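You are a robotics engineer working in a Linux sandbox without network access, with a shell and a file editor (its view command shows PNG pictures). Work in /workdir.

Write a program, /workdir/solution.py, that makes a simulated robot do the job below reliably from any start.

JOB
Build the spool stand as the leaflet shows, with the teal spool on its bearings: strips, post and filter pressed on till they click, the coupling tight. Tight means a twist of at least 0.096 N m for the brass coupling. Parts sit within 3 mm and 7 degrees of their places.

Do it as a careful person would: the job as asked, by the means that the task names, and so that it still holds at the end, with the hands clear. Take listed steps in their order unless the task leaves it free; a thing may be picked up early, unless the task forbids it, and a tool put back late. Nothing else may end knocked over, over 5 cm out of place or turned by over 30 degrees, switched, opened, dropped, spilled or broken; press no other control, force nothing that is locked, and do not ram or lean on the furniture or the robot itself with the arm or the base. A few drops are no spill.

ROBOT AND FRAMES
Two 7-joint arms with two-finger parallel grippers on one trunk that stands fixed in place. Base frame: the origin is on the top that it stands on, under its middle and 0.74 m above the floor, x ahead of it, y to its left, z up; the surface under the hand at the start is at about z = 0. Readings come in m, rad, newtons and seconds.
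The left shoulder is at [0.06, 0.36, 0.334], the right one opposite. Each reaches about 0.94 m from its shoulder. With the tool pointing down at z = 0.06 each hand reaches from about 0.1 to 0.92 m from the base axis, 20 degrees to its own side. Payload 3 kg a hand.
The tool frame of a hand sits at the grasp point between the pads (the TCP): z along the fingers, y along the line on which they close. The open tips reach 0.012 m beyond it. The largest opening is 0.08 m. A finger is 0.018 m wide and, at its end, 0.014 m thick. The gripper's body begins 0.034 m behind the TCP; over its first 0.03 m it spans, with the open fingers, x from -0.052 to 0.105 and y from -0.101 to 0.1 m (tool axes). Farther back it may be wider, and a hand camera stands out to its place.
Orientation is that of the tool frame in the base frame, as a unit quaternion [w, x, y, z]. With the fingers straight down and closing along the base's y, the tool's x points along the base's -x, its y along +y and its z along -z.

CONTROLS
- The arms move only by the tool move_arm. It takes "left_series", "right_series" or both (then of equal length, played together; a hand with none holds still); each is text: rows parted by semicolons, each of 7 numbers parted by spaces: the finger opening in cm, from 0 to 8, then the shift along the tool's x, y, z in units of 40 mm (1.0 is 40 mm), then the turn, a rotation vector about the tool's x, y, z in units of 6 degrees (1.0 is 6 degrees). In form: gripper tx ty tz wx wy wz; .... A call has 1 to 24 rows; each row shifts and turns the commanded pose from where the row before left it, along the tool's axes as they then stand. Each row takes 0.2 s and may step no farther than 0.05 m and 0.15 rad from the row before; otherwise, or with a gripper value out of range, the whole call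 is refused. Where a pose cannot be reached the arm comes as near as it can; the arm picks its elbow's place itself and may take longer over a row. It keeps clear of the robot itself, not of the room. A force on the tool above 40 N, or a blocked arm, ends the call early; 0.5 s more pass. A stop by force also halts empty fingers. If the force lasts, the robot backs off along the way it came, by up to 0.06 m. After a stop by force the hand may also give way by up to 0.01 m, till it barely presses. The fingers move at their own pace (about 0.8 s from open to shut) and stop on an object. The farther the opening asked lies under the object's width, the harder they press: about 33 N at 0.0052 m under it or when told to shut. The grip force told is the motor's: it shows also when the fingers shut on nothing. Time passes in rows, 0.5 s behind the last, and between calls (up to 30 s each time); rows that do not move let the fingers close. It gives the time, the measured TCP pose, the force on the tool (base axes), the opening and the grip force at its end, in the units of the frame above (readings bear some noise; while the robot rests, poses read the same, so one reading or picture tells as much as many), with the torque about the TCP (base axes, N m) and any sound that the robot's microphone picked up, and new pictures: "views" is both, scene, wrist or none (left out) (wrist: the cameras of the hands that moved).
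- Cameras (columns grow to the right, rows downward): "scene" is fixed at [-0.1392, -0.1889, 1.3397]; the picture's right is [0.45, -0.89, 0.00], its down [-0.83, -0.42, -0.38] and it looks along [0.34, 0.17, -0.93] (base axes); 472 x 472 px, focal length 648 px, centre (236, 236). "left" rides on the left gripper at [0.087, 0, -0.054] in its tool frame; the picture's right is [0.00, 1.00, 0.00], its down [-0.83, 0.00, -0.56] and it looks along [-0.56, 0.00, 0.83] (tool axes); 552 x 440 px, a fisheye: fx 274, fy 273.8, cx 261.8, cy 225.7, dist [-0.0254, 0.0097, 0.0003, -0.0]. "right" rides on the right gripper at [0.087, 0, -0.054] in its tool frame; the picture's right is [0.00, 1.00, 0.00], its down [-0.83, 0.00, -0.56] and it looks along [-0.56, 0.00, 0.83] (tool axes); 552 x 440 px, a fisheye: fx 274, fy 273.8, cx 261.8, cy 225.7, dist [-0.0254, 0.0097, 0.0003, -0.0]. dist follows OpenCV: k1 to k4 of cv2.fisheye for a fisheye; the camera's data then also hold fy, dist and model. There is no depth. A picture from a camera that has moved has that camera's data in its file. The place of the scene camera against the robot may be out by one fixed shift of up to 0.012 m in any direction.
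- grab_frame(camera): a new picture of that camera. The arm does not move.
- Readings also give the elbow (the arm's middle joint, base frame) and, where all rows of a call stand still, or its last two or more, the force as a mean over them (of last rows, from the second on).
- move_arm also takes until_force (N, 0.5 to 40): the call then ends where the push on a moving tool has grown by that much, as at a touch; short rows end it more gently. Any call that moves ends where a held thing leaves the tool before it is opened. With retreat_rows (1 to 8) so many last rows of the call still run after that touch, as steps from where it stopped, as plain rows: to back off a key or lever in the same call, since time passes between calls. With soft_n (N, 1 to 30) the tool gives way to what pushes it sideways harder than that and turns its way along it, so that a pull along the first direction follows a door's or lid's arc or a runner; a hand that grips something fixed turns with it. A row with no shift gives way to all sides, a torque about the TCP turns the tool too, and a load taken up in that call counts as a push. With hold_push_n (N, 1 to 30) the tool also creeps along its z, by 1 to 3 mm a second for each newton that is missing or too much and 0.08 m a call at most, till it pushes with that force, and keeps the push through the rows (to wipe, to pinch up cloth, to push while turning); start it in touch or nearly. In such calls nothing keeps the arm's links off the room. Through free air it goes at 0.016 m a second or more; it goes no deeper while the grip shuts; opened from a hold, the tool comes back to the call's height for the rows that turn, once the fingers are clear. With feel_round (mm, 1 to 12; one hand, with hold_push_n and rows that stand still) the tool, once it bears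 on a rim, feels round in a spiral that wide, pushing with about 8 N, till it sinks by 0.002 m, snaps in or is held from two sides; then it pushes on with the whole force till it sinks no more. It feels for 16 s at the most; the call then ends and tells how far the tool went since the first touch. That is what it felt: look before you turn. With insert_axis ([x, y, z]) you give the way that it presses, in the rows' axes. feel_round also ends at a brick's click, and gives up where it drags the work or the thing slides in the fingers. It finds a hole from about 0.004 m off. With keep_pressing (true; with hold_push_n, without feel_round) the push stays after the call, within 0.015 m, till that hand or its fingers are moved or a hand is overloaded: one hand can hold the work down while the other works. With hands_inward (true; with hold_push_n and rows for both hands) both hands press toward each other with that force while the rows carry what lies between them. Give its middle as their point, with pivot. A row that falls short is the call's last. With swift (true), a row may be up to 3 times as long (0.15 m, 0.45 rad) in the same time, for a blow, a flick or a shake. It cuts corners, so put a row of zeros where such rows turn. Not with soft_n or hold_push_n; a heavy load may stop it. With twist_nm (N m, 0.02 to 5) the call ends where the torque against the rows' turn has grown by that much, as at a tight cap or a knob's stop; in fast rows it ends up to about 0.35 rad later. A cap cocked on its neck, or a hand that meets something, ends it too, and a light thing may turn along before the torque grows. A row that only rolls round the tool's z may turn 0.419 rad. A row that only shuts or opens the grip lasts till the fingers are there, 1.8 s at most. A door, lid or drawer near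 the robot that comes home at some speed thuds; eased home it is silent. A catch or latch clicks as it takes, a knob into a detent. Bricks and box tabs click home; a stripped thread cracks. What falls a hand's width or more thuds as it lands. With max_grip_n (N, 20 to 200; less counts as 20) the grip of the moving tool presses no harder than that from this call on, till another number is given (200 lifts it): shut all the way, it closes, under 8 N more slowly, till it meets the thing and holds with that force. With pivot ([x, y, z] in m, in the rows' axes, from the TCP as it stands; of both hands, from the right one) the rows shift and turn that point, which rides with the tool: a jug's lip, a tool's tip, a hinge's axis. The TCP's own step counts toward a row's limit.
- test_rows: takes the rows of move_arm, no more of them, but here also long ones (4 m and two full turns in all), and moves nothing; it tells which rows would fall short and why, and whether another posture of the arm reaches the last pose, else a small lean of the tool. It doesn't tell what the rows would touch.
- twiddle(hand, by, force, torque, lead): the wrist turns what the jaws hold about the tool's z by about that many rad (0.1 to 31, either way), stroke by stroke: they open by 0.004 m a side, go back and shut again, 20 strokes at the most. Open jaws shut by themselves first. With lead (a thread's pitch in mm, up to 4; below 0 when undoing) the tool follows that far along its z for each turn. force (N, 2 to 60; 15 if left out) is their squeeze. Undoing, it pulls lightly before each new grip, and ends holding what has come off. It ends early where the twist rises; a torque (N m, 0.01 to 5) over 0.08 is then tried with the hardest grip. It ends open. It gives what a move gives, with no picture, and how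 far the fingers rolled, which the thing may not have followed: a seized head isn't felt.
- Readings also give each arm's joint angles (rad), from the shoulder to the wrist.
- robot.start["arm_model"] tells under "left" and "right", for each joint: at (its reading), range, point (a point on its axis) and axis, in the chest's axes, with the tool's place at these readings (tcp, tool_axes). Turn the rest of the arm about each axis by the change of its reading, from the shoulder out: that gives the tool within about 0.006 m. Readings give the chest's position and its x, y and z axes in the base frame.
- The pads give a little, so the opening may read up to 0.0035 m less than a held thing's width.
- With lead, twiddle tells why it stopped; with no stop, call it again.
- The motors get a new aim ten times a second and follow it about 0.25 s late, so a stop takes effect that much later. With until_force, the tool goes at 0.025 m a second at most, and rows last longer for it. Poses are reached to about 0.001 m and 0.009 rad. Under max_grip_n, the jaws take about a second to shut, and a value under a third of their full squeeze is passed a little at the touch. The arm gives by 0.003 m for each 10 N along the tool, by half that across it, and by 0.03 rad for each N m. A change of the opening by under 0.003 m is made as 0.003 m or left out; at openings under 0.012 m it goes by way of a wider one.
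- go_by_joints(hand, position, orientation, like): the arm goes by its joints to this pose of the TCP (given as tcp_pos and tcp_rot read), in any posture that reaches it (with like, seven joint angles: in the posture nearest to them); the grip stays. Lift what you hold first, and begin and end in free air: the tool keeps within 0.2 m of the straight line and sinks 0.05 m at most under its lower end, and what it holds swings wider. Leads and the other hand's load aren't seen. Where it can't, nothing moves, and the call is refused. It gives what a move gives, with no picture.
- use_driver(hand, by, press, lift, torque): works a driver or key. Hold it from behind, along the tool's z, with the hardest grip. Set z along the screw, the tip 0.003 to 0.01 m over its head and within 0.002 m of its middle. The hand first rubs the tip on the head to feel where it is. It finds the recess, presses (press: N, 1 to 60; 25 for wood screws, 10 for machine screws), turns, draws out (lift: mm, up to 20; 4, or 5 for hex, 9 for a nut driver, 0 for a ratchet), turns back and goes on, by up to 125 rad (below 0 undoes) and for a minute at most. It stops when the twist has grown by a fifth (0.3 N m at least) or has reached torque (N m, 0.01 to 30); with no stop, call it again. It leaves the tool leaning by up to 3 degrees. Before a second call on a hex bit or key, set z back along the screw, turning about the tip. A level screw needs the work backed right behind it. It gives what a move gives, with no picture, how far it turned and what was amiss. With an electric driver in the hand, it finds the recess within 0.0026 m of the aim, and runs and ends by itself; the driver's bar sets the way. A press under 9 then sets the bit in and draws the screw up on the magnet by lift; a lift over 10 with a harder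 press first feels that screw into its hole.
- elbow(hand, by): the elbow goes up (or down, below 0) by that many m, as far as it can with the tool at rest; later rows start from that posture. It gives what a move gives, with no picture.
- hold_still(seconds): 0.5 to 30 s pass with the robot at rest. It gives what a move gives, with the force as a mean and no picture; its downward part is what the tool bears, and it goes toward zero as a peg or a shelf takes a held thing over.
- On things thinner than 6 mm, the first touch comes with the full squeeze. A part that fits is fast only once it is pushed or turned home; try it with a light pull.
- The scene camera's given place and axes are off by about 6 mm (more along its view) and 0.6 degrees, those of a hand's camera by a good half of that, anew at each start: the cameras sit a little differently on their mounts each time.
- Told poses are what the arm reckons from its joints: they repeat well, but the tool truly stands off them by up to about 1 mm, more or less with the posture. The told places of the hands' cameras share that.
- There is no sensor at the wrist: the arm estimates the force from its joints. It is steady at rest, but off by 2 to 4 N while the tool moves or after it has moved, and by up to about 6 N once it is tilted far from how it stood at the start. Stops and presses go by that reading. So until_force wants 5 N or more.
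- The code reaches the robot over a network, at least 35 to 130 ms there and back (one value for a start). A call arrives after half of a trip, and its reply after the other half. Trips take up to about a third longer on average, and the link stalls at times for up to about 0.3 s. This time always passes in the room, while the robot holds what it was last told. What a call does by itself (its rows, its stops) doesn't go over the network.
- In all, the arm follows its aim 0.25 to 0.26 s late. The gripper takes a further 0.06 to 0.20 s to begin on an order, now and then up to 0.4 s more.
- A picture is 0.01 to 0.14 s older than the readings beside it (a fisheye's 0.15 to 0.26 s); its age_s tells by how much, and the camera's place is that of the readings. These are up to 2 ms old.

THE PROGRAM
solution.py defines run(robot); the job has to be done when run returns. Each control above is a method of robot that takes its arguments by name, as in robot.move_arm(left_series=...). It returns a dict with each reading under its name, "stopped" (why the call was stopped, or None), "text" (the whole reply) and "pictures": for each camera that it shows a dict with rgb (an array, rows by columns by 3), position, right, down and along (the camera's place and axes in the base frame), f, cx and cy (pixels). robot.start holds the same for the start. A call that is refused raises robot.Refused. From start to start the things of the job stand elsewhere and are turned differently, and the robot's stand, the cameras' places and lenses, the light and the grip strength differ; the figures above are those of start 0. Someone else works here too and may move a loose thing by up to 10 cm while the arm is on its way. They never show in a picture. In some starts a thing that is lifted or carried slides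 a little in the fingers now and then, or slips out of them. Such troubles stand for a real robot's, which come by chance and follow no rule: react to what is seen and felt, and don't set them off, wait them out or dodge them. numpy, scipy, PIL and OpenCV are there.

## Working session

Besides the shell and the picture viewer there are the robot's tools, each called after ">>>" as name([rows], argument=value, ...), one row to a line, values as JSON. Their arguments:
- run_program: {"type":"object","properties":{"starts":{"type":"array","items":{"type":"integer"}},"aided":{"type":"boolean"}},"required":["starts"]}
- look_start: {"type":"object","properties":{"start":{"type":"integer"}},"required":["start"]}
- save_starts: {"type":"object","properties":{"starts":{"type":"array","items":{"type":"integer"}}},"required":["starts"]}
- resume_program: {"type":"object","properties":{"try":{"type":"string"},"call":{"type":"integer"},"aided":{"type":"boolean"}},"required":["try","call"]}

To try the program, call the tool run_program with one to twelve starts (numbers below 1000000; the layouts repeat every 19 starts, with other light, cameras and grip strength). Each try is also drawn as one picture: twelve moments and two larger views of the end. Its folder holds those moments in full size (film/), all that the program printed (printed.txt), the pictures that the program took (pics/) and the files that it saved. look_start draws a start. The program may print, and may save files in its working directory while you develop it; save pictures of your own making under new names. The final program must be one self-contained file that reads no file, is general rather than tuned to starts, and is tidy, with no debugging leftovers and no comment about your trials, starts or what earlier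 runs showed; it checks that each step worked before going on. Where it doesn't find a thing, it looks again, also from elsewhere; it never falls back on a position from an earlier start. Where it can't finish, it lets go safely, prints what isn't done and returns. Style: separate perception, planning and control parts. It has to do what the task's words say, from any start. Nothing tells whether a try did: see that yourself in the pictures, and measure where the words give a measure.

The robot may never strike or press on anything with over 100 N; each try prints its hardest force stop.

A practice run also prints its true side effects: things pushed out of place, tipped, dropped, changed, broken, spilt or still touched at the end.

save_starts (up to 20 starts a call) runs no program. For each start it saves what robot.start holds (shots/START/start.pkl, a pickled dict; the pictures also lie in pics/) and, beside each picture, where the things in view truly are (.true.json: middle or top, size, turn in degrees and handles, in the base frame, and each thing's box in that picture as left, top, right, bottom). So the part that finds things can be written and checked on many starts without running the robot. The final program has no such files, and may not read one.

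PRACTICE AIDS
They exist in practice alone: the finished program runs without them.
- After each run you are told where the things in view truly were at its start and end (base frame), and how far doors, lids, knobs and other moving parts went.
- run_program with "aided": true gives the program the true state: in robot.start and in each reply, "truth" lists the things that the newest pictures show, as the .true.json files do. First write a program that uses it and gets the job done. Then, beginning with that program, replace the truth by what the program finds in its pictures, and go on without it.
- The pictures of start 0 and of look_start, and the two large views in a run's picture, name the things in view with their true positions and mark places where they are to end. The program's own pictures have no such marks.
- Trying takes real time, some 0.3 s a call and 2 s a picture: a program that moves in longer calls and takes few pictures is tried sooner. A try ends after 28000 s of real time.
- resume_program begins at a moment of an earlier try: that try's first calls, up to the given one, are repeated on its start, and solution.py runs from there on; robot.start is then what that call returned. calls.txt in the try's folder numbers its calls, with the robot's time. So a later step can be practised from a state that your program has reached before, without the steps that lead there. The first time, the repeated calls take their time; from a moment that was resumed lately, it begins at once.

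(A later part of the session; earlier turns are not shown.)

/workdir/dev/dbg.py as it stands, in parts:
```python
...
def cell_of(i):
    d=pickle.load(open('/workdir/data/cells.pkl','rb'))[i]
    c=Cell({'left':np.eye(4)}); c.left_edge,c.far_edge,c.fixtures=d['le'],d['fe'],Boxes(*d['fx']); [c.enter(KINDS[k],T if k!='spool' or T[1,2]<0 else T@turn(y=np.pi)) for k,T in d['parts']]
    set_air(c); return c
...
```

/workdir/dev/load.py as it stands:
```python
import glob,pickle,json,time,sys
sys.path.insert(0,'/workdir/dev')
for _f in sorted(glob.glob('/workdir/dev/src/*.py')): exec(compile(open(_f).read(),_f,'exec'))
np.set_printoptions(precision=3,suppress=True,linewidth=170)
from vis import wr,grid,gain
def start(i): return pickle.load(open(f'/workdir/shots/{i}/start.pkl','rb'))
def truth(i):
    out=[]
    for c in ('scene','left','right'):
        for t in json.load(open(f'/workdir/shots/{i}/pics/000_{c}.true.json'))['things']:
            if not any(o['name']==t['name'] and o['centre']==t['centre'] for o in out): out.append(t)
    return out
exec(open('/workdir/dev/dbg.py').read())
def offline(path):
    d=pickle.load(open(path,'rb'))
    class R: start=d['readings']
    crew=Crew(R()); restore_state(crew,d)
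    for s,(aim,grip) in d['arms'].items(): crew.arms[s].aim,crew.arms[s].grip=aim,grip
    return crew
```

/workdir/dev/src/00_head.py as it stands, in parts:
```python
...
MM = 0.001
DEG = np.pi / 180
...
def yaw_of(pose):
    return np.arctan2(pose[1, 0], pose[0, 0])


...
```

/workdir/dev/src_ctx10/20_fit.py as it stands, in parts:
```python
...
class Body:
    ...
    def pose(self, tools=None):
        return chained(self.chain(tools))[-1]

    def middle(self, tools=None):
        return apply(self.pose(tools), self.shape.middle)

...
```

```bash
cd /workdir && cat dev/src/10_hand.py; grep -n "class Clearance" dev/src/40_kin.py; sed -n '/^class Clearance/,/^def plan_run/p' dev/src/40_kin.py; grep -n "ARM_MARGIN\|FEET\|FOOT" dev/src/*.py
```

```text
# ======================================================================================
# Shapes of the hand and of the kit
# ======================================================================================

TIP = 0.012             # how far the fingers reach beyond the TCP
LENS = from_axes((-0.8262, 0, -0.5634), (-0.5634, 0, 0.8262), (0.087, 0, -0.054))   # camera in the tool frame
DOWN = turn(y=np.pi)    # fingers down, camera towards the robot

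GRIPPER = Boxes.spans((-20, 20, -102, 102, -60, -34), (-23, 23, -102, 102, -100, -60), (-31, 31, -55, 55, -104, -55))
CAMERA = Boxes.spans((-22, 22, -10, 24, -26, 1)).moved(LENS) + Boxes.spans((25, 85, -12, 12, -125, -85))
PALM = GRIPPER + CAMERA + Boxes.spans((-52.5, 0, -18, 18, -100, -46))


def finger_boxes(opening):
    half = opening / 2 / MM
    return Boxes.spans(*[span for s in (1, -1) for span in (
        (-9, 9, s * half, s * (half + 14.5), -9, 12), (-10.5, 10.5, s * half, s * (half + 26), -34, -9))])


WRIST = Boxes.spans((-48, 48, -48, 48, -260, -100))


def finger_shadows(opening):
    """What the fingers hide, with a little to spare."""
    return finger_boxes(opening).grown(0.5 * MM)


135:class Clearance:
class Clearance:
    """Tells how far one arm, with its hand and load, stays from the room, itself and the other arm."""

    def __init__(self, kinematics, opening, things, load=Boxes(), air=AIR):
        """things: the boxes to avoid; load: boxes in the tool frame; air: the space in which paths keep the TCP."""
        self.kinematics, self.things = kinematics, things + (ARM_FOOT + UPPER_ARM).moved(shift(*kinematics.shoulder[:2] * (1, -1)))
        self.hand = PALM.grown(3 * MM) + finger_boxes(opening) + load
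        self.foot, self.air = ARM_FOOT.moved(shift(*kinematics.shoulder[:2])), air
        self.feet = (self.foot + self.foot.moved(shift(y=-2 * kinematics.shoulder[1]))).grown(ARM_MARGIN)
        self.far_hand, self.far_balls, self.hands_meet = Boxes(), np.zeros((0, 4)), False

    def beside(self, other, joints, hands_meet=False):
        """The same, while the other arm stands in those postures."""
        both, frames = copy.copy(self), other.kinematics.frames(joints)
        both.far_hand = sum((other.hand.moved(tool) for tool in frames[:, 7]), Boxes())
        both.far_balls = np.vstack([np.c_[balls, LINK_BALLS[:, 4]] for balls in other.kinematics.balls(frames)])
        both.hands_meet = hands_meet
        return both

    def among(self, things):
        """The same among other things."""
        twin = copy.copy(self)
        twin.things = things
        return twin

    def hand_to_boxes(self, tools, things, far=0.08):
        boxes = tools[:, None] @ self.hand.poses
        n, h, t = np.nonzero(things.distances(boxes[..., :3, 3]) - np.linalg.norm(self.hand.halves, axis=1)[:, None] < far)
        gaps = np.full(len(tools), far)
        if len(n):
            np.minimum.at(gaps, n, box_gaps(boxes[n, h], self.hand.halves[h], things.poses[t], things.halves[t]))
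        return gaps

    def hand_to_balls(self, tools, centres, radii):
        local = (centres - tools[:, None, :3, 3]) @ tools[:, :3, :3]
        return (self.hand.distances(local).min(-1) - radii).min(-1)

    def of_hand(self, tools):
        """Clearance of the hand at these tool poses, up to 4 cm."""
        return self.hand_to_boxes(tools, self.things + self.feet, 0.04)

    def of_arm(self, joints):
        """Clearance of the links in these postures; that of the arm from itself counts fourfold, as it is known well."""
        frames = self.kinematics.frames(joints)
        balls, radii = self.kinematics.balls(frames), LINK_BALLS[:, 4] + ARM_MARGIN
        pairs = np.linalg.norm(balls[:, WRIST_BALLS, None] - balls[:, None, :4], axis=-1)
        return np.min([((self.things.near(balls, 0.15) + TABLE).distances(balls[:, 2:]).min(-1) - radii[2:]).min(-1),
                       (self.foot.distances(balls[:, 12:]).min(-1) - radii[12:]).min(-1),
                       4 * (self.hand_to_balls(frames[:, 7], balls[:, :12], LINK_BALLS[:12, 4]) - 5 * MM),
                       4 * (pairs - LINK_BALLS[WRIST_BALLS, 4, None] - LINK_BALLS[:4, 4]).min((1, 2))], 0)

    def from_other_arm(self, joints):
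        """In these postures, the room that is left to the other arm and its hand beyond the least."""
        frames = self.kinematics.frames(joints)
        if not len(self.far_balls):
            return np.full(len(frames), np.inf)
        balls, tools, (centres, radii) = self.kinematics.balls(frames), frames[:, 7], (self.far_balls[:, :3], self.far_balls[:, 3])
        gaps = [(np.linalg.norm(balls[:, :, None] - centres, axis=-1) - LINK_BALLS[:, 4:] - radii).min((1, 2)) - ELBOW_ROOM,
                (self.far_hand.distances(balls).min(-1) - LINK_BALLS[:, 4]).min(-1) - ARM_MARGIN,
                self.hand_to_balls(tools, centres[None], radii) - ARM_MARGIN]
        return np.min(gaps if self.hands_meet else gaps + [self.hand_to_boxes(tools, self.far_hand) - 0.01], 0)

    def of(self, joints):
        """For each posture, the clearance from the room and that from the other arm."""
        alone = np.minimum(self.of_arm(joints), self.of_hand(self.kinematics.frames(joints)[:, 7]))
        return np.c_[alone, self.from_other_arm(joints)]


def waiting_postures(kinematics, rng):
    """Easy postures with the hand in the air on the arm's own side."""
    postures = []
    for farthest in [(0.62, 0.2, 0.6), (0.5, 0, 0.3)] * 600:
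        place = rng.uniform((0.2, -0.3, 0.17), farthest) * (1, np.sign(kinematics.shoulder[1]), 1)
        tool = shift(*place + (0, kinematics.shoulder[1], 0)) @ turn(z=rng.uniform(-2, 2)) @ DOWN @ turn(y=rng.uniform(0, 0.5))
        postures += list(kinematics.postures(tool, 0.3)[:1])
    return np.array(postures)


class Line:
    """The postures with which an arm runs straight through some tool poses, and how awkward they are."""

    def __init__(self, clearance, postures, cost):
        self.clearance, self.postures, self.cost = clearance, postures, cost
        self.first, self.last = postures[0], postures[-1]

    def last_balls(self):
        return self.clearance.kinematics.balls(self.clearance.kinematics.frames(self.last))[0]


def plan_lines(clearance, poses, near=None, tries=5, variety=0.15):
    """Lines through the poses whose postures differ by that much, the easiest first."""
    def links_gaps(postures):
        return np.minimum(clearance.of_arm(postures), clearance.from_other_arm(postures))

    kinematics = clearance.kinematics
    ends = kinematics.postures(poses[-1])
    if not len(ends) or clearance.of_hand(np.array(poses)).min() < 0 or not len(kinematics.postures(poses[0])):
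        return
    way = [poses[0]] + [p for a, b in zip(poses, poses[1:]) for p in between(a, b, 0.015, 0.12)]
    if clearance.of_hand(np.array(way)).min() < 0:
        return
    ends = ends[::1 + len(ends) // 60]
    gaps = links_gaps(ends)
    costs = kinematics.strain(ends) + 40 * np.maximum(0.02 - gaps, 0) + kinematics.aversion(poses[0])
    if near is not None:
        costs = costs + 0.25 * np.linalg.norm(ends - near, axis=1)
    tried = []
    for index in np.argsort(costs):
        if len(tried) < tries and gaps[index] > 0 and all(np.abs(ends[index] - q).max() > variety for q in tried):
            tried.append(ends[index])
            back = kinematics.follow(ends[index], way[::-1])
            if back is not None and links_gaps(back).min() > 0 and kinematics.slack(back).min() > 0.05:
                cramped = 100 * max(0.02 - clearance.of(back[-1]).min(), 0)
                yield Line(clearance, back[::-1], costs[index] + 0.3 * kinematics.strain(back[-1]) + cramped)


def plan_line(clearance, poses, near=None, tries=5):
    return next(plan_lines(clearance, poses, near, tries), None)


def plan_together(lines, helping):
    """Of lines for one arm and lines for the other, the easiest two that leave each other room: (cost, line, line) or None."""
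    def samples(line):
        return line.postures[np.linspace(0, len(line.postures) - 1, 4).astype(int)]

    if not lines or not helping:
        return None
    own, other = (np.array([line.last_balls() for line in group]) for group in (lines, helping))
    gaps = np.linalg.norm(own[:, None, :, None] - other[None, :, None], axis=-1) - LINK_BALLS[:, 4:] - LINK_BALLS[:, 4]
    gaps = gaps.min((2, 3)) - ELBOW_ROOM
    costs = np.add.outer([line.cost for line in lines], [line.cost for line in helping]) + 40 * np.maximum(0.03 - gaps, 0)
    for a, b in zip(*np.unravel_index(np.argsort(costs, None), costs.shape)):
        far = [helping[b].first, helping[b].last]
        if gaps[a, b] > 0 and lines[a].clearance.beside(helping[b].clearance, far).from_other_arm(samples(lines[a])).min() > 0:
            return costs[a, b], lines[a], helping[b]
    return None


def plan_run(clearance, posture, way, wanted=0.01):
dev/src/30_cell.py:15:FRAME_FOOT = np.array([0, -30, PLATE / 2]) * MM
dev/src/30_cell.py:70:        pivot = FRAME_FOOT * (part.name == "frame")
dev/src/40_kin.py:23:ARM_FOOT = Boxes.spans((-155, 10, -97, 97, 0, 25), (-155, 72, -48, 48, 0, 140), (-130, 48, -72, 72, 0, 140), (-58, 58, -58, 58, 140, 280))
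dev/src/40_kin.py:26:ARM_MARGIN = 0.015      # the least room between an arm and a thing
dev/src/40_kin.py:140:        self.kinematics, self.things = kinematics, things + (ARM_FOOT + UPPER_ARM).moved(shift(*kinematics.shoulder[:2] * (1, -1)))
dev/src/40_kin.py:142:        self.foot, self.air = ARM_FOOT.moved(shift(*kinematics.shoulder[:2])), air
dev/src/40_kin.py:143:        self.feet = (self.foot + self.foot.moved(shift(y=-2 * kinematics.shoulder[1]))).grown(ARM_MARGIN)
dev/src/40_kin.py:179:        balls, radii = self.kinematics.balls(frames), LINK_BALLS[:, 4] + ARM_MARGIN
dev/src/40_kin.py:193:                (self.far_hand.distances(balls).min(-1) - LINK_BALLS[:, 4]).min(-1) - ARM_MARGIN,
dev/src/40_kin.py:194:                self.hand_to_balls(tools, centres[None], radii) - ARM_MARGIN]
```

```bash
cd /workdir && cat dev/dbg.py | head -60; cat dev/pview.py | head -40; export OMP_NUM_THREADS=1; python3 - <<'E'
exec(open('dev/load.py').read())
for i in (9,17,6,13,14):
    c=cell_of(i); print(i,[ (p.name,np.round(p.middle()[:2]/MM).astype(int).tolist(), int(yaw_of(p.pose())/DEG) if p.name in('frame','strip') else int(np.degrees(np.arctan2(p.pose()[1,2],p.pose()[0,2])))) for p in c.parts if p.name not in('bearing',)])
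E
```

```text
def told_lens(pic, tool):
    return inverse(tool) @ pose_of(np.stack([pic['right'],pic['down'],pic['along']],1), pic['position'])
def draw(view, edges, zoom=2, box=None, pad=25):
    im=np.clip(view.image*110,0,255).astype(np.uint8)
    es=[e for e in edges if e.view is view]
    if box is None and es:
        P=np.vstack([view.project(e.points()) for e in es]); lo=np.maximum(P.min(0)-pad,0).astype(int); hi=np.minimum(P.max(0)+pad,view.size).astype(int)
    elif box is None: lo,hi=np.zeros(2,int),view.size
    else: lo,hi=np.array(box[:2]),np.array(box[2:])
    if zoom>20: zoom=zoom/max(hi-lo)
    im=cv2.resize(im[lo[1]:hi[1],lo[0]:hi[0]],None,fx=zoom,fy=zoom,interpolation=cv2.INTER_CUBIC)
    for e in es:
        P=view.project(e.points()); ok=e.agreeing()
        for p,f,o,c in zip(P,e.found,ok,e.contrast):
            a=((p-lo+.5)*zoom-.5); b=((f-lo+.5)*zoom-.5)
            if c>MIN_CONTRAST: cv2.line(im,tuple((a*16).astype(int)),tuple((b*16).astype(int)),(255,255,0),1,cv2.LINE_AA,4)
            cv2.circle(im,tuple((a*16).astype(int)),18,(0,255,0) if o else (255,0,0),-1,cv2.LINE_AA,4)
    return im
def pp(T): return f"[{T[0,3]/MM:7.2f} {T[1,3]/MM:7.2f} {T[2,3]/MM:7.2f}] r{np.round(rotvec(T)/DEG,2)}"
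def off(g): o=g.offset(); return f"{np.round(o[:3]/MM,2)}mm {np.round(o[3:]/DEG,2)}deg"
def mkviews(S, lens=None, spread=(0.4,0.08)):
    lens=lens or {s:Guess(LENS,(5,0.6)) for s in SIDES}
    return [View(s['pic'],s['side'],lens[s['side']],{k:Guess(T,spread) for k,T in s['tools'].items()},s['openings']) for s in S],lens
def show(v): return np.clip(v.image*110,0,255).astype(np.uint8)
def cell_of(i):
    d=pickle.load(open('/workdir/data/cells.pkl','rb'))[i]
    c=Cell({'left':np.eye(4)}); c.left_edge,c.far_edge,c.fixtures=d['le'],d['fe'],Boxes(*d['fx']); [c.enter(KINDS[k],T if k!='spool' or T[1,2]<0 else T@turn(y=np.pi)) for k,T in d['parts']]
    set_air(c); return c
def set_air(c):
    sp=[P for P,h in zip(c.stands.poses,c.stands.halves) if h[0]>.04]
    if sp: c.open_air=np.array([(0.16,sp[0][1,3]+0.06,0),(apply(c.fixtures.poses[0],c.fixtures.halves[0]*(0,-1,1))[0]-0.02,c.left_edge-0.08,0.3)])
def all_grasps(p): h = HANDLING[p.name]; return h.holds + h.picks + h.spares + h.slides
def restore_state(crew, d):
    c = crew.cell
    if 'rng' in d: crew.rng = pickle.loads(d['rng'])
    c.left_edge, c.far_edge, c.fixtures = d['le'], d['fe'], Boxes(*d['fx'])
    c.parts = [Part(KINDS[k], T) for k, _, T, _ in d['parts']]
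    for p, (_, car, T, sp) in zip(c.parts, d['parts']):
        p.carrier = c.parts[car] if isinstance(car, int) else car; p.place.spread = sp
    if 'fitted' in d:
        c.fitted = {k: c.parts[i] for k, i in d['fitted'].items()}; c.stands = Boxes(*d['stands']); c.hints = d['hints']; c.workplace = d.get('workplace')
        for p, g, pr in zip(c.parts, d['grasps'], d['priors']):
            p.grasp = None if g is None else all_grasps(p)[g]; p.place.prior = pr
        for k, p in c.fitted.items():
            keep = p.place.pose; prior = p.place.prior; c.seat(p, seat_of(c, k)); p.place.pose = keep
            if p.name != 'frame': p.place.prior = prior
    set_air(c)
    if 'done' in d:
        import types
        c.done = d['done']; crew.troubles = d['troubles']
        for p, o in zip(c.parts, d['origins']): p.origin = o and (types.SimpleNamespace(side=o[0], grasp=all_grasps(p)[o[1]]), o[2])
        for s, w in d['ways'].items() if hasattr(crew, 'arms') else (): crew.arms[s].way_out = w
    for s, (T, sp) in d['lenses'].items(): crew.lenses[s] = Guess(T, (0, 0)); crew.lenses[s].spread = sp
def load_views(path, spread=(0.4,0.08)):
    d = pickle.load(open(path, 'rb'))
    class C: pass
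    crew = C(); crew.cell = Cell({'left': np.eye(4)}); crew.lenses = {}
    restore_state(crew, d['state'])
    return crew, mkviews(d['S'], crew.lenses, spread)[0]
exec(open('/workdir/dev/load.py').read())
def pview(cl,qs,name='a'):
    ims=[]
    for ax in ((1,0),(1,2),(0,2)):
        im=np.full((480,520,3),255,np.uint8)
        def px(p):
            p=np.asarray(p); u=p[...,ax[0]]; v=p[...,ax[1]]
            u=260-u*480 if ax[0]==1 else 100+u*480
            return np.stack([u,440-(v+(.1 if ax[1]==0 else 0))*480],-1).astype(np.int32)
        def boxes(B,c):
            for P,h in zip(B.poses,B.halves):
                if h.max()>.7: continue
                cs=apply(P,np.array(list(itertools.product((-1,1),repeat=3)))*h)
                cv2.polylines(im,[cv2.convexHull(px(cs))],True,c,1)
        boxes(cl.things,(150,150,150)); boxes(cl.far_hand,(255,0,0))
        for b in cl.far_balls: cv2.circle(im,tuple(map(int,px(b[:3]))),int(b[3]*480),(255,0,0),1)
        for q,c in zip(qs,((0,160,0),(0,0,255),(200,0,200))):
            f=cl.kinematics.frames(q); boxes(cl.hand.moved(f[0,7]),c)
            for b,r in zip(cl.kinematics.balls(f)[0],LINK_BALLS[:,4]): cv2.circle(im,tuple(map(int,px(b))),int(r*480),c,1)
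        ims.append(im)
    cv2.imwrite(f'/workdir/tmp/{name}.png',np.hstack(ims)[...,::-1])
if __name__=='__main__':
    cl,a,b=pickle.load(open(sys.argv[1],'rb')); pview(cl,[a,b]); print(a,b)
    W=np.linspace(a,b,21); print((cl.of(W)/MM).round().T)
    e=plan_escape(cl,b,np.random.default_rng(0),.035); print((cl.of(np.array(e))/MM).round().T)
9 [('base', [182, 112], 47), ('spool', [346, -198], -80), ('frame', [389, 25], 111), ('frame', [475, 416], -97), ('strip', [363, 181], 71), ('strip', [440, 244], 91), ('post', [281, 318], 177), ('filter', [295, 252], -25), ('coupling', [177, 364], 50)]
17 [('base', [332, 350], 79), ('spool', [383, 105], -104), ('frame', [348, 504], -86), ('frame', [210, 500], 6), ('strip', [418, 516], 86), ('strip', [476, 522], 95), ('post', [526, 684], 103), ('filter', [164, 705], 108), ('coupling', [171, 299], -134)]
6 [('base', [353, -12], -100), ('spool', [391, -298], -117), ('frame', [199, 348], 62), ('frame', [188, 145], -14), ('strip', [420, 131], 96), ('strip', [499, 59], -99), ('post', [338, 220], -133), ('filter', [411, 246], -70), ('coupling', [472, 242], 47)]
13 [('base', [192, -55], -36), ('spool', [301, -299], -111), ('frame', [201, 345], -125), ('frame', [171, 103], 30), ('strip', [430, 135], 89), ('strip', [354, 165], 56), ('post', [413, -72], -63), ('filter', [467, 256], 49), ('coupling', [550, 232], 74)]
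14 [('base', [368, -13], -46), ('spool', [319, -279], -85), ('frame', [224, 296], -173), ('frame', [188, -73], -63), ('strip', [414, 143], 90), ('strip', [335, 140], 112), ('post', [385, 301], 103), ('filter', [200, 127], 121), ('coupling', [456, 314], 133)]
```

```bash
cd /workdir && grep -il "thud\|left the\|slipped\|leaves" runs/*/log.txt; grep -i "thud\|left the\|slipped\|leaves" runs/*/log.txt | cut -c1-260; cat dev/src/60_arm.py
```

```text
runs/064_start1/log.txt
runs/064_start5/log.txt
runs/064_start1/log.txt:[321]   t=394.2 go_b r [ 420.5 -542.7  379.7] F [-0.8 -0.7  0.3] w0.0 g32  miss1.23 stopped (right hand): the held thing left the tool; the commanded pose is now the measured one heard: thud
runs/064_start5/log.txt:[153]   t=211.6 go_b r [ 442.2 -517.6  360.7] F [ 1.1  0.8 -1.7] w0.0 g28  miss0.18 stopped (right hand): the held thing left the tool; the commanded pose is now the measured one heard: thud
# ======================================================================================
# Control: moving one arm
# ======================================================================================

class Link:
    """The line to the robot; keeps its latest readings and counts the clicks that it has heard."""

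    def __init__(self, robot):
        self.robot = robot
        self.readings = dict(robot.start)
        self.clicks = 0

    def call(self, name, **arguments):
        try:
            reply = getattr(self.robot, name)(**arguments)
        except self.robot.Refused as refusal:
            raise Trouble(f"{name} was refused: {refusal}") from None
        self.readings.update(reply)
        self.clicks += bool(re.search(r"heard:.*(snap|click)", reply.get("text", "")))
        return reply


class Arm:
    """One arm: its readings, its grip and its straight and joint moves."""

    def __init__(self, link, side):
        self.link, self.side = link, side
        self.kinematics = Kinematics(side, link.readings)
        self.aim = self.pose            # the commanded pose, as far as it can be told
        self.grip = self.opening        # the opening last commanded
        self.way_out = []               # the poses by which the hand gets out of close quarters

    def reading(self, name):
        return np.array(self.link.readings[f"{self.side}_{name}"])

    @property
    def pose(self):
        return pose_of(Rotation.from_quat(np.roll(self.reading("tcp_rot"), -1)).as_matrix(), self.reading("tcp_pos"))

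    @property
    def joints(self):
        return self.reading("joint angles")

    @property
    def opening(self):
        return float(self.reading("gripper_width"))

    def check_grip(self):
        if self.grip == 0 and self.opening < 3 * MM:
            raise Trouble(f"the {self.side} hand is shut and empty")

    def play(self, poses, grips=None, **options):
        """Sends the poses as rows; gives the last reply."""
        rows, before = [], self.aim
        for pose, grip in zip(poses, grips or [self.grip] * len(poses)):
            step = inverse(before) @ pose
            numbers = [np.clip(grip * 100, 0, 8), *step[:3, 3] / 0.04, *rotvec(step) / (6 * DEG)]
            rows.append(" ".join(f"{n:.5f}" for n in numbers))
            before, self.grip = pose, grip
        for first in range(0, len(rows), 24):
            reply = self.link.call("move_arm", **{f"{self.side}_series": "; ".join(rows[first:first + 24])}, **options)
            if reply["stopped"]:
                break
        distance, angle = apart(self.pose, before)
        gave_way = reply["stopped"] or distance > 12 * MM or angle > 4 * DEG
        self.aim = blend(before, self.pose, 1 if gave_way else 0.4)
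        self.check_grip()
        return reply

    def line(self, *goals, step=0.025, **options):
        """Moves straight through the goals, by this step for each row."""
        poses = [p for a, b in zip((self.aim, *goals), goals) for p in between(a, b, step, min(0.12, step * 12))]
        return self.play(poses, **options)

    def reach(self, *goals, **options):
        """A straight move that has to arrive."""
        reply = self.line(*goals, **options)
        distance, angle = apart(self.pose, goals[-1])
        if reply["stopped"] or distance > 5 * MM or angle > 3 * DEG:
            raise Trouble(f"the {self.side} arm ended {distance / MM:.0f} mm short: {reply['stopped']}")

    def creep(self, goal, run):
        """Comes to the goal along the run (a shift in the base frame) in short moves, each of which sharpens the aim."""
        for share in np.linspace(1, 0, 5):
            self.reach(shift(*-share * np.asarray(run)) @ goal, step=0.006)

    def advance(self, vector, step=0.002, **options):
        """Shifts the hand by a vector in the base frame."""
        return self.line(shift(*vector) @ self.aim, step=step, **options)

    def set_grip(self, opening, force=200):
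        """Opens or shuts the fingers and waits for them."""
        return self.play([self.aim] * 2, [opening] * 2, max_grip_n=force)

    def leave(self):
        """Gets out of close quarters, slowly at first."""
        way, self.way_out = self.way_out, []
        if way:
            self.line(between(self.aim, way[0], 0.02, 1)[0], step=0.005)
            self.line(*way)

    def twiddle(self, angle, torque, pitch):
        """Turns what is between the fingers along its thread and opens them; tells whether it met the torque."""
        reply = self.link.call("twiddle", hand=self.side, by=angle, force=20, torque=torque, lead=pitch / MM)
        self.aim, self.grip = self.pose, self.opening
        return bool(reply["stopped"])

    def swing(self, path):
        """Goes by the joints through these postures, in short legs; a leg that is refused is done in rows."""
        before = self.joints
        for posture in path:
            legs = int(np.ceil(np.abs((posture - before) / [0.7, 0.6, 0.9, 0.7, 1.2, 1.0, 1.8]).max()))
            for start, joints in itertools.pairwise(np.linspace(before, posture, legs + 1)):
                goal = self.kinematics.tool(joints)
                quaternion = np.roll(Rotation.from_matrix(goal[:3, :3]).as_quat(), 1)
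                try:
                    reply = self.link.call("go_by_joints", hand=self.side, position=goal[:3, 3].tolist(),
                                           orientation=quaternion.tolist(), like=joints.tolist())
                except Trouble:
                    self.reach(*self.kinematics.frames(np.linspace(start, joints, 7)[1:])[:, 7])
                    continue
                self.aim = self.pose if reply["stopped"] else goal
                self.check_grip()
                if reply["stopped"]:
                    raise Trouble(f"the {self.side} arm was stopped on its way: {reply['stopped']}")
            before = posture
```

```bash
cd /workdir && grep -n "do_step ('strip'\|hand_over strip\|pick_up strip\|fit st" runs/064_start0/log.txt | head -24 | cut -c1-170; cat dev/fits.py; sed -n 1,200p dev/src/75_fitting.py
```

```text
557:[542] >> do_step ('strip', 1)
559:[542] >> pick_up strip right tilt-15 c0.1
566:[550]    fit st 0.98 n106 [ 0.   1.2 -0.6 -0.   0.  -0. ]
569:[553]    fit st 0.98 n106 [ 0.2 -0.1 -0.   0.  -0.   0. ]
575:[559]    fit st 1.00 n75 [-0.7 -0.1 -0.2 -0.  -0.1 -0.1]
577:[559] >> hand_over strip tilt-6.5 [-43.  19.   4.]
584:[568]    fit st 1.00 n164 [-0.5 -0.   0.4  0.3 -0.1 -0.1] r[ 0.2 -0.3  0.8]
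587:[572]    fit st 0.99 n161 [-0.   0.   0.  -0.3 -0.   0.1] r[0.1 0.4 0.7]
594:[580]    fit st 0.99 n136 [ 0.  -0.3 -0.2 -0.2  0.6  0.5] r[-0.3  0.2  0.9]
646:[632] >> do_step ('strip', -1)
659:[644]    fit st 0.98 n106 [-0.7  0.  -0.4 -0.   0.   1. ]
662:[647]    fit st 1.00 n106 [ 0.  -0.1 -0.2 -0.   0.   0. ]
669:[654]    fit st 0.98 n106 [ 0.2 -0.5 -1.2  0.   0.   0.7]
671:[654] >> pick_up strip left tilt0 c0.0
676:[660]    fit st 0.96 n106 [-0.1 -0.  -0.3  0.  -0.  -0.1]
679:[663]    fit st 0.99 n106 [ 0.  -0.3  0.  -0.  -0.  -0. ]
685:[669]    fit st 1.00 n60 [-0.3  0.   0.2  0.1  0.5  0.4]
687:[669] >> hand_over strip tilt30.5 [48. 21.  4.]
694:[678]    fit st 0.96 n134 [ 0.1  0.1 -0.6  0.2 -0.4 -0.3] l[-0.3  1.3  0.3]
697:[682]    fit st 0.95 n136 [ 0.1 -0.  -0.1  0.   0.1  0. ] l[-0.3  1.2  0.1]
704:[690]    fit st 0.97 n177 [-0.2  0.   0.3 -0.4  0.2 -0.3] l[0.3 1.5 0.2]
# fits.py call call ... : montage of the newest run's fit overlays -> tmp/a.png
import sys,glob,cv2,os
sys.path.insert(0,'/workdir/dev')
from vis import *
d=os.environ.get('RUN') and glob.glob('/workdir/runs/'+os.environ['RUN']+'*')[0] or sorted(glob.glob('/workdir/runs/*'))[-1]
S=int(os.environ.get('S',460))
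ims=[]
for a in sys.argv[1:]:
    lo,hi=(a.split('-')*2)[:2]
    for f in sorted(glob.glob(d+'/fits/*.png')):
        if int(lo)<=int(os.path.basename(f)[:4])<=int(hi):
            im=cv2.imread(f)[...,::-1]; k=S/max(im.shape[:2]); im=cv2.resize(im,None,fx=k,fy=k,interpolation=cv2.INTER_AREA)
            im=gain(im,99.5) if im.max()<200 else im
            im=np.ascontiguousarray(im); cv2.putText(im,os.path.basename(f)[:6],(3,14),0,0.5,(255,255,255),1); ims.append(im)
wr('a.png',grid(ims,min(len(ims),int(os.environ.get('N',3)))))
# ======================================================================================
# Control: fitting the parts
# ======================================================================================

THREAD_PITCH = 1.25 * MM
THREAD_LENGTH = 4.6 * MM        # how far above its seat the coupling rests before it is turned
SEATING_TORQUE, TIGHTENING_TORQUE = 0.12, 0.16      # N m; the job asks for 0.096 at least
PIN_AIMS = [(0, 0.2), (0, 0.8), (0.7, 0.3), (-0.7, 0.3), (0, -0.5), (0, 0.2)]       # where a bearing is tried, off its pin's axis
PRESSED_WIDTH = 27.8 * MM       # a frame with its strip pressed home is thinner than this


class Job:
    """The fitting of one part by one hand, with the other watching or helping. Offsets from the seat are in mm."""

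    def __init__(self, crew, part, seat, fitting):
        self.crew, self.cell, self.part, self.seat, self.fitting = crew, crew.cell, part, seat, fitting
        self.arm, self.helper = crew.arms[fitting.side], crew.arms[OTHER[fitting.side]]
        self.cameras, self.grasp = [fitting.side], fitting.hold.pose
        self.clicks, self.first_try = crew.link.clicks, self.holds_part

    @property
    def holds_part(self):
        return self.part.carrier in SIDES

    @property
    def clicked(self):
        return self.crew.link.clicks > self.clicks

    def tool(self, x=0.0, y=0.0, z=0.0):
        """The tool's pose with the part at that offset."""
        return self.seat.at(np.array([x, y, z]) * MM) @ self.fitting.spin @ self.grasp

    def left_to_go(self):
        """How far the part still is from its seat, along the way in, in mm."""
        return (self.arm.pose - self.tool())[:3, 3] @ self.seat.carrier.pose()[:3, 2] / MM

    def bring(self):
        """Takes the hand to the start of its way to the seat, and the other hand to where it is to help or to watch."""
        crew, planned = self.crew, self.seat.at()
        if self.fitting.helping:
            self.helper.set_grip(self.fitting.pinch[1].opening)
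            route = plan_standby(crew.route(), self.fitting)
        else:
            route = plan_watch(self.cell, crew.route(), self.fitting, self.seat)
        if route or self.fitting.helping:
            crew.go(route)
            self.cameras = SIDES
        else:
            crew.travel(self.arm.side, self.fitting.line)
        self.sight(touched=True)
        if apart(planned, self.seat.at())[0] > 12 * MM:
            raise Trouble("the base has been moved")

    def sight(self, touched=False, carried=True):
        """Corrects the places of the base, of what is fast on it and, if it has been carried, of the held part; gives the views."""
        base = self.cell.base.doubt(*LYING if touched else RESTING)
        held = [self.part] * (self.holds_part and carried)
        views = self.crew.sight(self.cameras, [base, *self.cell.landmarks(), *held], self.arm.side)
        self.grasp = inverse(self.part.place.pose) if held else self.grasp
        return views

    def bring_helper(self):
        """Takes the other hand on to the start of its way to the frame that it is to pinch."""
        self.crew.go(first_of(plan_help(self.crew.route(), self.fitting) for _ in range(3)))
        self.helper.way_out = [self.helper.aim]

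    def pinch(self, frame_pose, views):
        """The other hand takes the frame at that pose gently; the views tell how the hands stand to each other."""
        _, pinch = self.fitting.pinch
        goal = self.helper.pose @ inverse(views[0].tools[self.helper.side].pose) @ frame_pose @ pinch.pose
        self.helper.way_out = [goal @ shift(z=-PINCH_RUN)]
        self.helper.reach(goal @ shift(z=-0.03))
        self.helper.reach(goal, step=0.004, until_force=8)
        self.helper.set_grip(0, 20)

    def set_on(self, clear, short):
        """Lowers the part from a height at which it is clear; it has to come that near to its seat before it meets anything."""
        if not self.holds_part:
            self.grip_again()
        for attempt in itertools.takewhile(lambda _: self.left_to_go() > short, itertools.count()):
            if attempt == 4:
                raise Trouble(f"the {self.part.name} does not go into its place")
            self.arm.way_out = [self.tool(*self.seat.way[0] / MM)]
            self.arm.reach(self.tool(z=clear + 10), step=0.012)
            self.sight(touched=attempt > 0)
            self.arm.creep(self.tool(z=clear), (0, 0, -0.008))
            self.arm.line(self.tool(z=-4), step=0.002, until_force=6)
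        self.settle()

    def settle(self):
        """From now on the part counts as sitting on its seat, and the hand leaves it upwards."""
        self.cell.seat(self.part, self.seat, UPRIGHT if self.part.name == "strip" else self.fitting.spin)
        self.arm.way_out = [shift(z=0.055) @ self.arm.aim]

    def seek(self, part):
        """Looks how a part sits; gives the agreement (None if it is hidden) and its offset from its seat."""
        return seek_on_seat(self.cell, [view.steadied() for view in self.sight(touched=True)], part)

    def grip_again(self):
        """Takes hold of a part that is on its seat already, or part of the way there."""
        goal = self.tool(z=max(self.seek(self.part)[1][2] / MM, 0))
        self.arm.way_out = [shift(z=0.05) @ goal]
        self.arm.reach(shift(z=0.03) @ goal)
        self.arm.reach(goal, step=0.004, until_force=8)
        grip(self.arm, self.part, self.fitting.hold)
        del self.cell.fitted[self.seat.step]
        self.part.grasp = self.fitting.hold
        self.part.hand_to(self.arm.side, inverse(self.grasp), *GRIPPED)

    def check_click(self):
        """On a second try, the part may have clicked home in the first."""
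        if self.first_try and not self.clicked:
            raise Trouble(f"the {self.part.name} has not clicked")

    def release(self):
        self.arm.set_grip(self.fitting.hold.opening)
        self.arm.leave()

    def verify(self, distance=2.5, angle=5):
        """Looks whether the part sits within so many mm and degrees of its seat. On a second try, it has been felt there."""
        score, off = self.seek(self.part)
        if score is not None and score < 0.3 and self.first_try:
            raise Trouble(f"the {self.part.name} is not to be seen on its seat")
        if score is not None and score > 0.4 and (np.linalg.norm(off[:3]) > distance * MM or np.linalg.norm(off[3:5]) > angle * DEG):
            raise Trouble(f"the {self.part.name} does not sit right")


def fit_loosely(job):
    """A frame goes into its slot, and the spool onto its bearings, by its own weight."""
    job.set_on(15, 3)
    job.release()
    job.verify()


def fit_bearing(job):
    """Slides a bearing along its pin. If it is too low, it jams and pushes the base along; a frame gives way upwards."""
    if job.holds_part:
        find_pin(job)
    else:
        job.grip_again()
    for lift in (0.6, 1.0, 0.3, 1.4):
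        job.arm.line(job.tool(0, lift, -1), step=0.002)
        job.sight(touched=True, carried=False)
        if job.left_to_go() < 1.8:
            break
    job.settle()
    job.release()
    job.verify()


def find_pin(job):
    """Brings a bearing onto the end of its pin. Had it missed, it would have pushed the base along."""
    arm = job.arm
    arm.reach(job.tool(0, 30, 19), step=0.012)
    job.sight()
    for x, y in PIN_AIMS:
        arm.way_out = [job.tool(0, 0, 22), job.tool(0, 50, 22)]
        arm.reach(job.tool(z=21), step=0.008)
        job.sight(touched=(x, y) != PIN_AIMS[0])
        outward, pin = job.seat.carrier.pose()[:3, 2], job.seat.at()[:3, 3]
        arm.creep(job.tool(x, y, 15.8), -0.005 * outward)
        arm.line(job.tool(x, y, 9), step=0.001)
        job.sight(touched=True, carried=False)
        if (pin - job.seat.at()[:3, 3]) @ outward < 2.7 * MM:
            return
    arm.way_out = [job.tool(0, 0, 22), job.tool(0, 50, 22)]
    raise Trouble("the bearing does not go onto its pin")


def fit_strip(job):
    """One hand holds the strip slanted before the pins, the other presses its far end on; then the first presses its own."""
    upright = seat_of(job.cell, ("frame", job.seat.step[1]))
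    if job.holds_part:
        press_far_end(job, upright)
    else:
        job.bring_helper()
        job.pinch(upright.at() @ shift(z=0.001), job.sight(touched=True))
    press_near_end(job, upright)


def press_far_end(job, upright):
    """Holds a strip before the pins while the other hand pinches its far end onto the frame, and lets go of it."""
    arm, helper, frame = job.arm, job.helper, job.seat.carrier
    arm.reach(job.tool(0, 20, 14), step=0.012)
    job.sight()
    arm.way_out = [job.tool(0, 0, 14), job.tool(0, 55, 14)]
    arm.reach(job.tool(z=12), step=0.012)
    job.bring_helper()
    for _ in range(3):
        views = job.sight(touched=True)
        pressed = upright.at() @ righted(inverse(upright.pose) @ frame.place.pose)
        held = pressed @ shift(z=(RIB_TOP + 6.5) * MM) @ job.fitting.spin @ job.grasp
        arm.creep(held, -0.004 * pressed[:3, 2])
        job.pinch(pressed @ shift(z=0.004), views)
        job.cell.base.place.pose = swung(upright, strip_end(job.fitting.hold)) @ job.cell.base.pose()
        if helper.opening < PRESSED_WIDTH + 1 * MM:
            break
        helper.set_grip(PINCH_OPENING)
        arm.advance(0.008 * pressed[:3, 2])
        helper.reach(*helper.way_out)
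```

```bash
cd /workdir && sed -n 200,290p dev/src/75_fitting.py; RUN=064_start0 S=380 N=3 python3 dev/fits.py 550 567 568 677 678 689
```

```text
        helper.reach(*helper.way_out)
    else:
        raise Trouble("the strip does not go onto its pin")
    job.settle()
    arm.set_grip(0.013)
    arm.reach(shift(z=0.012) @ arm.aim, step=0.004)


def righted(leaning):
    """Where a frame that leans so against its seat will be once it is pressed upright."""
    tip = apply(leaning, (0, 0, PIN_TOP * MM))
    return shift(tip[0], tip[1] + 0.016 * (rotvec(leaning)[0] - 0.3 * DEG))


def swung(upright, end):
    """How the stand turns about the pin at this end of a frame while the other pin is drawn into the strip."""
    pin = apply(upright.at(), (end * PIN_X * MM, 0, PIN_TOP * MM))
    return shift(*pin) @ turn(z=end * 3.5 * DEG) @ shift(*-pin)


def press_near_end(job, upright):
    """While the other hand pinches one end of a strip, levels its other end with the frame and presses that on."""
    arm, helper = job.arm, job.helper

    def over(height, out):
        return upright.at() @ over_strip(job.fitting.hold, height, out)

    for _ in range(3):
        job.sight()
        arm.reach(over(27, 15))
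        arm.line(over(12, 15), step=0.002, until_force=6)
        arm.reach(over(22, 15), step=0.005)
        arm.set_grip(PINCH_OPENING)
        arm.reach(over(22, 17))
        arm.reach(over(-3, 17), step=0.004, until_force=8)
        arm.set_grip(0)
        if arm.opening < PRESSED_WIDTH:
            break
        arm.set_grip(PINCH_OPENING)
        arm.reach(over(27, 17), step=0.005)
        arm.set_grip(0.013)
    else:
        raise Trouble("the strip does not go onto its second pin")
    helper.set_grip(0)
    if helper.opening > PRESSED_WIDTH:
        raise Trouble("the strip is off its first pin")
    job.check_click()
    for hand in (helper, arm):
        hand.set_grip(0.036)
    arm.way_out = [over(45, 17)]
    for hand in (helper, arm):
        hand.leave()


def fit_by_pressing(job):
    """The post goes into its socket, and the filter onto the coupling, with a click."""
    job.set_on(12, 4.5)
    for force in (30, 38):
        if not job.clicked:
            job.arm.line(job.tool(z=-14), step=0.002, until_force=force)
    job.check_click()
    job.release()
    job.verify(2.5 if job.clicked else 1.2)


def fit_coupling(job):
    """Screws the coupling onto the post's stud, flat by flat, while the other hand keeps the stand from turning."""
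    arm, helper, (frame, _) = job.arm, job.helper, job.fitting.pinch
    job.bring_helper()
    job.pinch(frame.pose() @ shift(z=-1.5 * MM), job.sight())
    job.set_on(11, 6.5)
    arm.set_grip(job.fitting.hold.opening)
    job.grasp = job.fitting.hold.pose
    for stroke in range(36):
        arm.reach(job.tool(z=max(THREAD_LENGTH - stroke * STROKE / (2 * np.pi) * THREAD_PITCH, 0) / MM))
        if arm.twiddle(STROKE, SEATING_TORQUE, THREAD_PITCH):
            break
    else:
        raise Trouble("the coupling does not come tight")
    arm.twiddle(0.3, TIGHTENING_TORQUE, THREAD_PITCH)
    arm.way_out = [shift(z=0.045) @ arm.aim]
    arm.leave()
    helper.set_grip(0.036)
    helper.leave()
    job.verify(1.8)


FITTERS = {"frame": fit_loosely, "bearing": fit_bearing, "strip": fit_strip, "post": fit_by_pressing,
           "coupling": fit_coupling, "filter": fit_by_pressing, "spool": fit_loosely}
```

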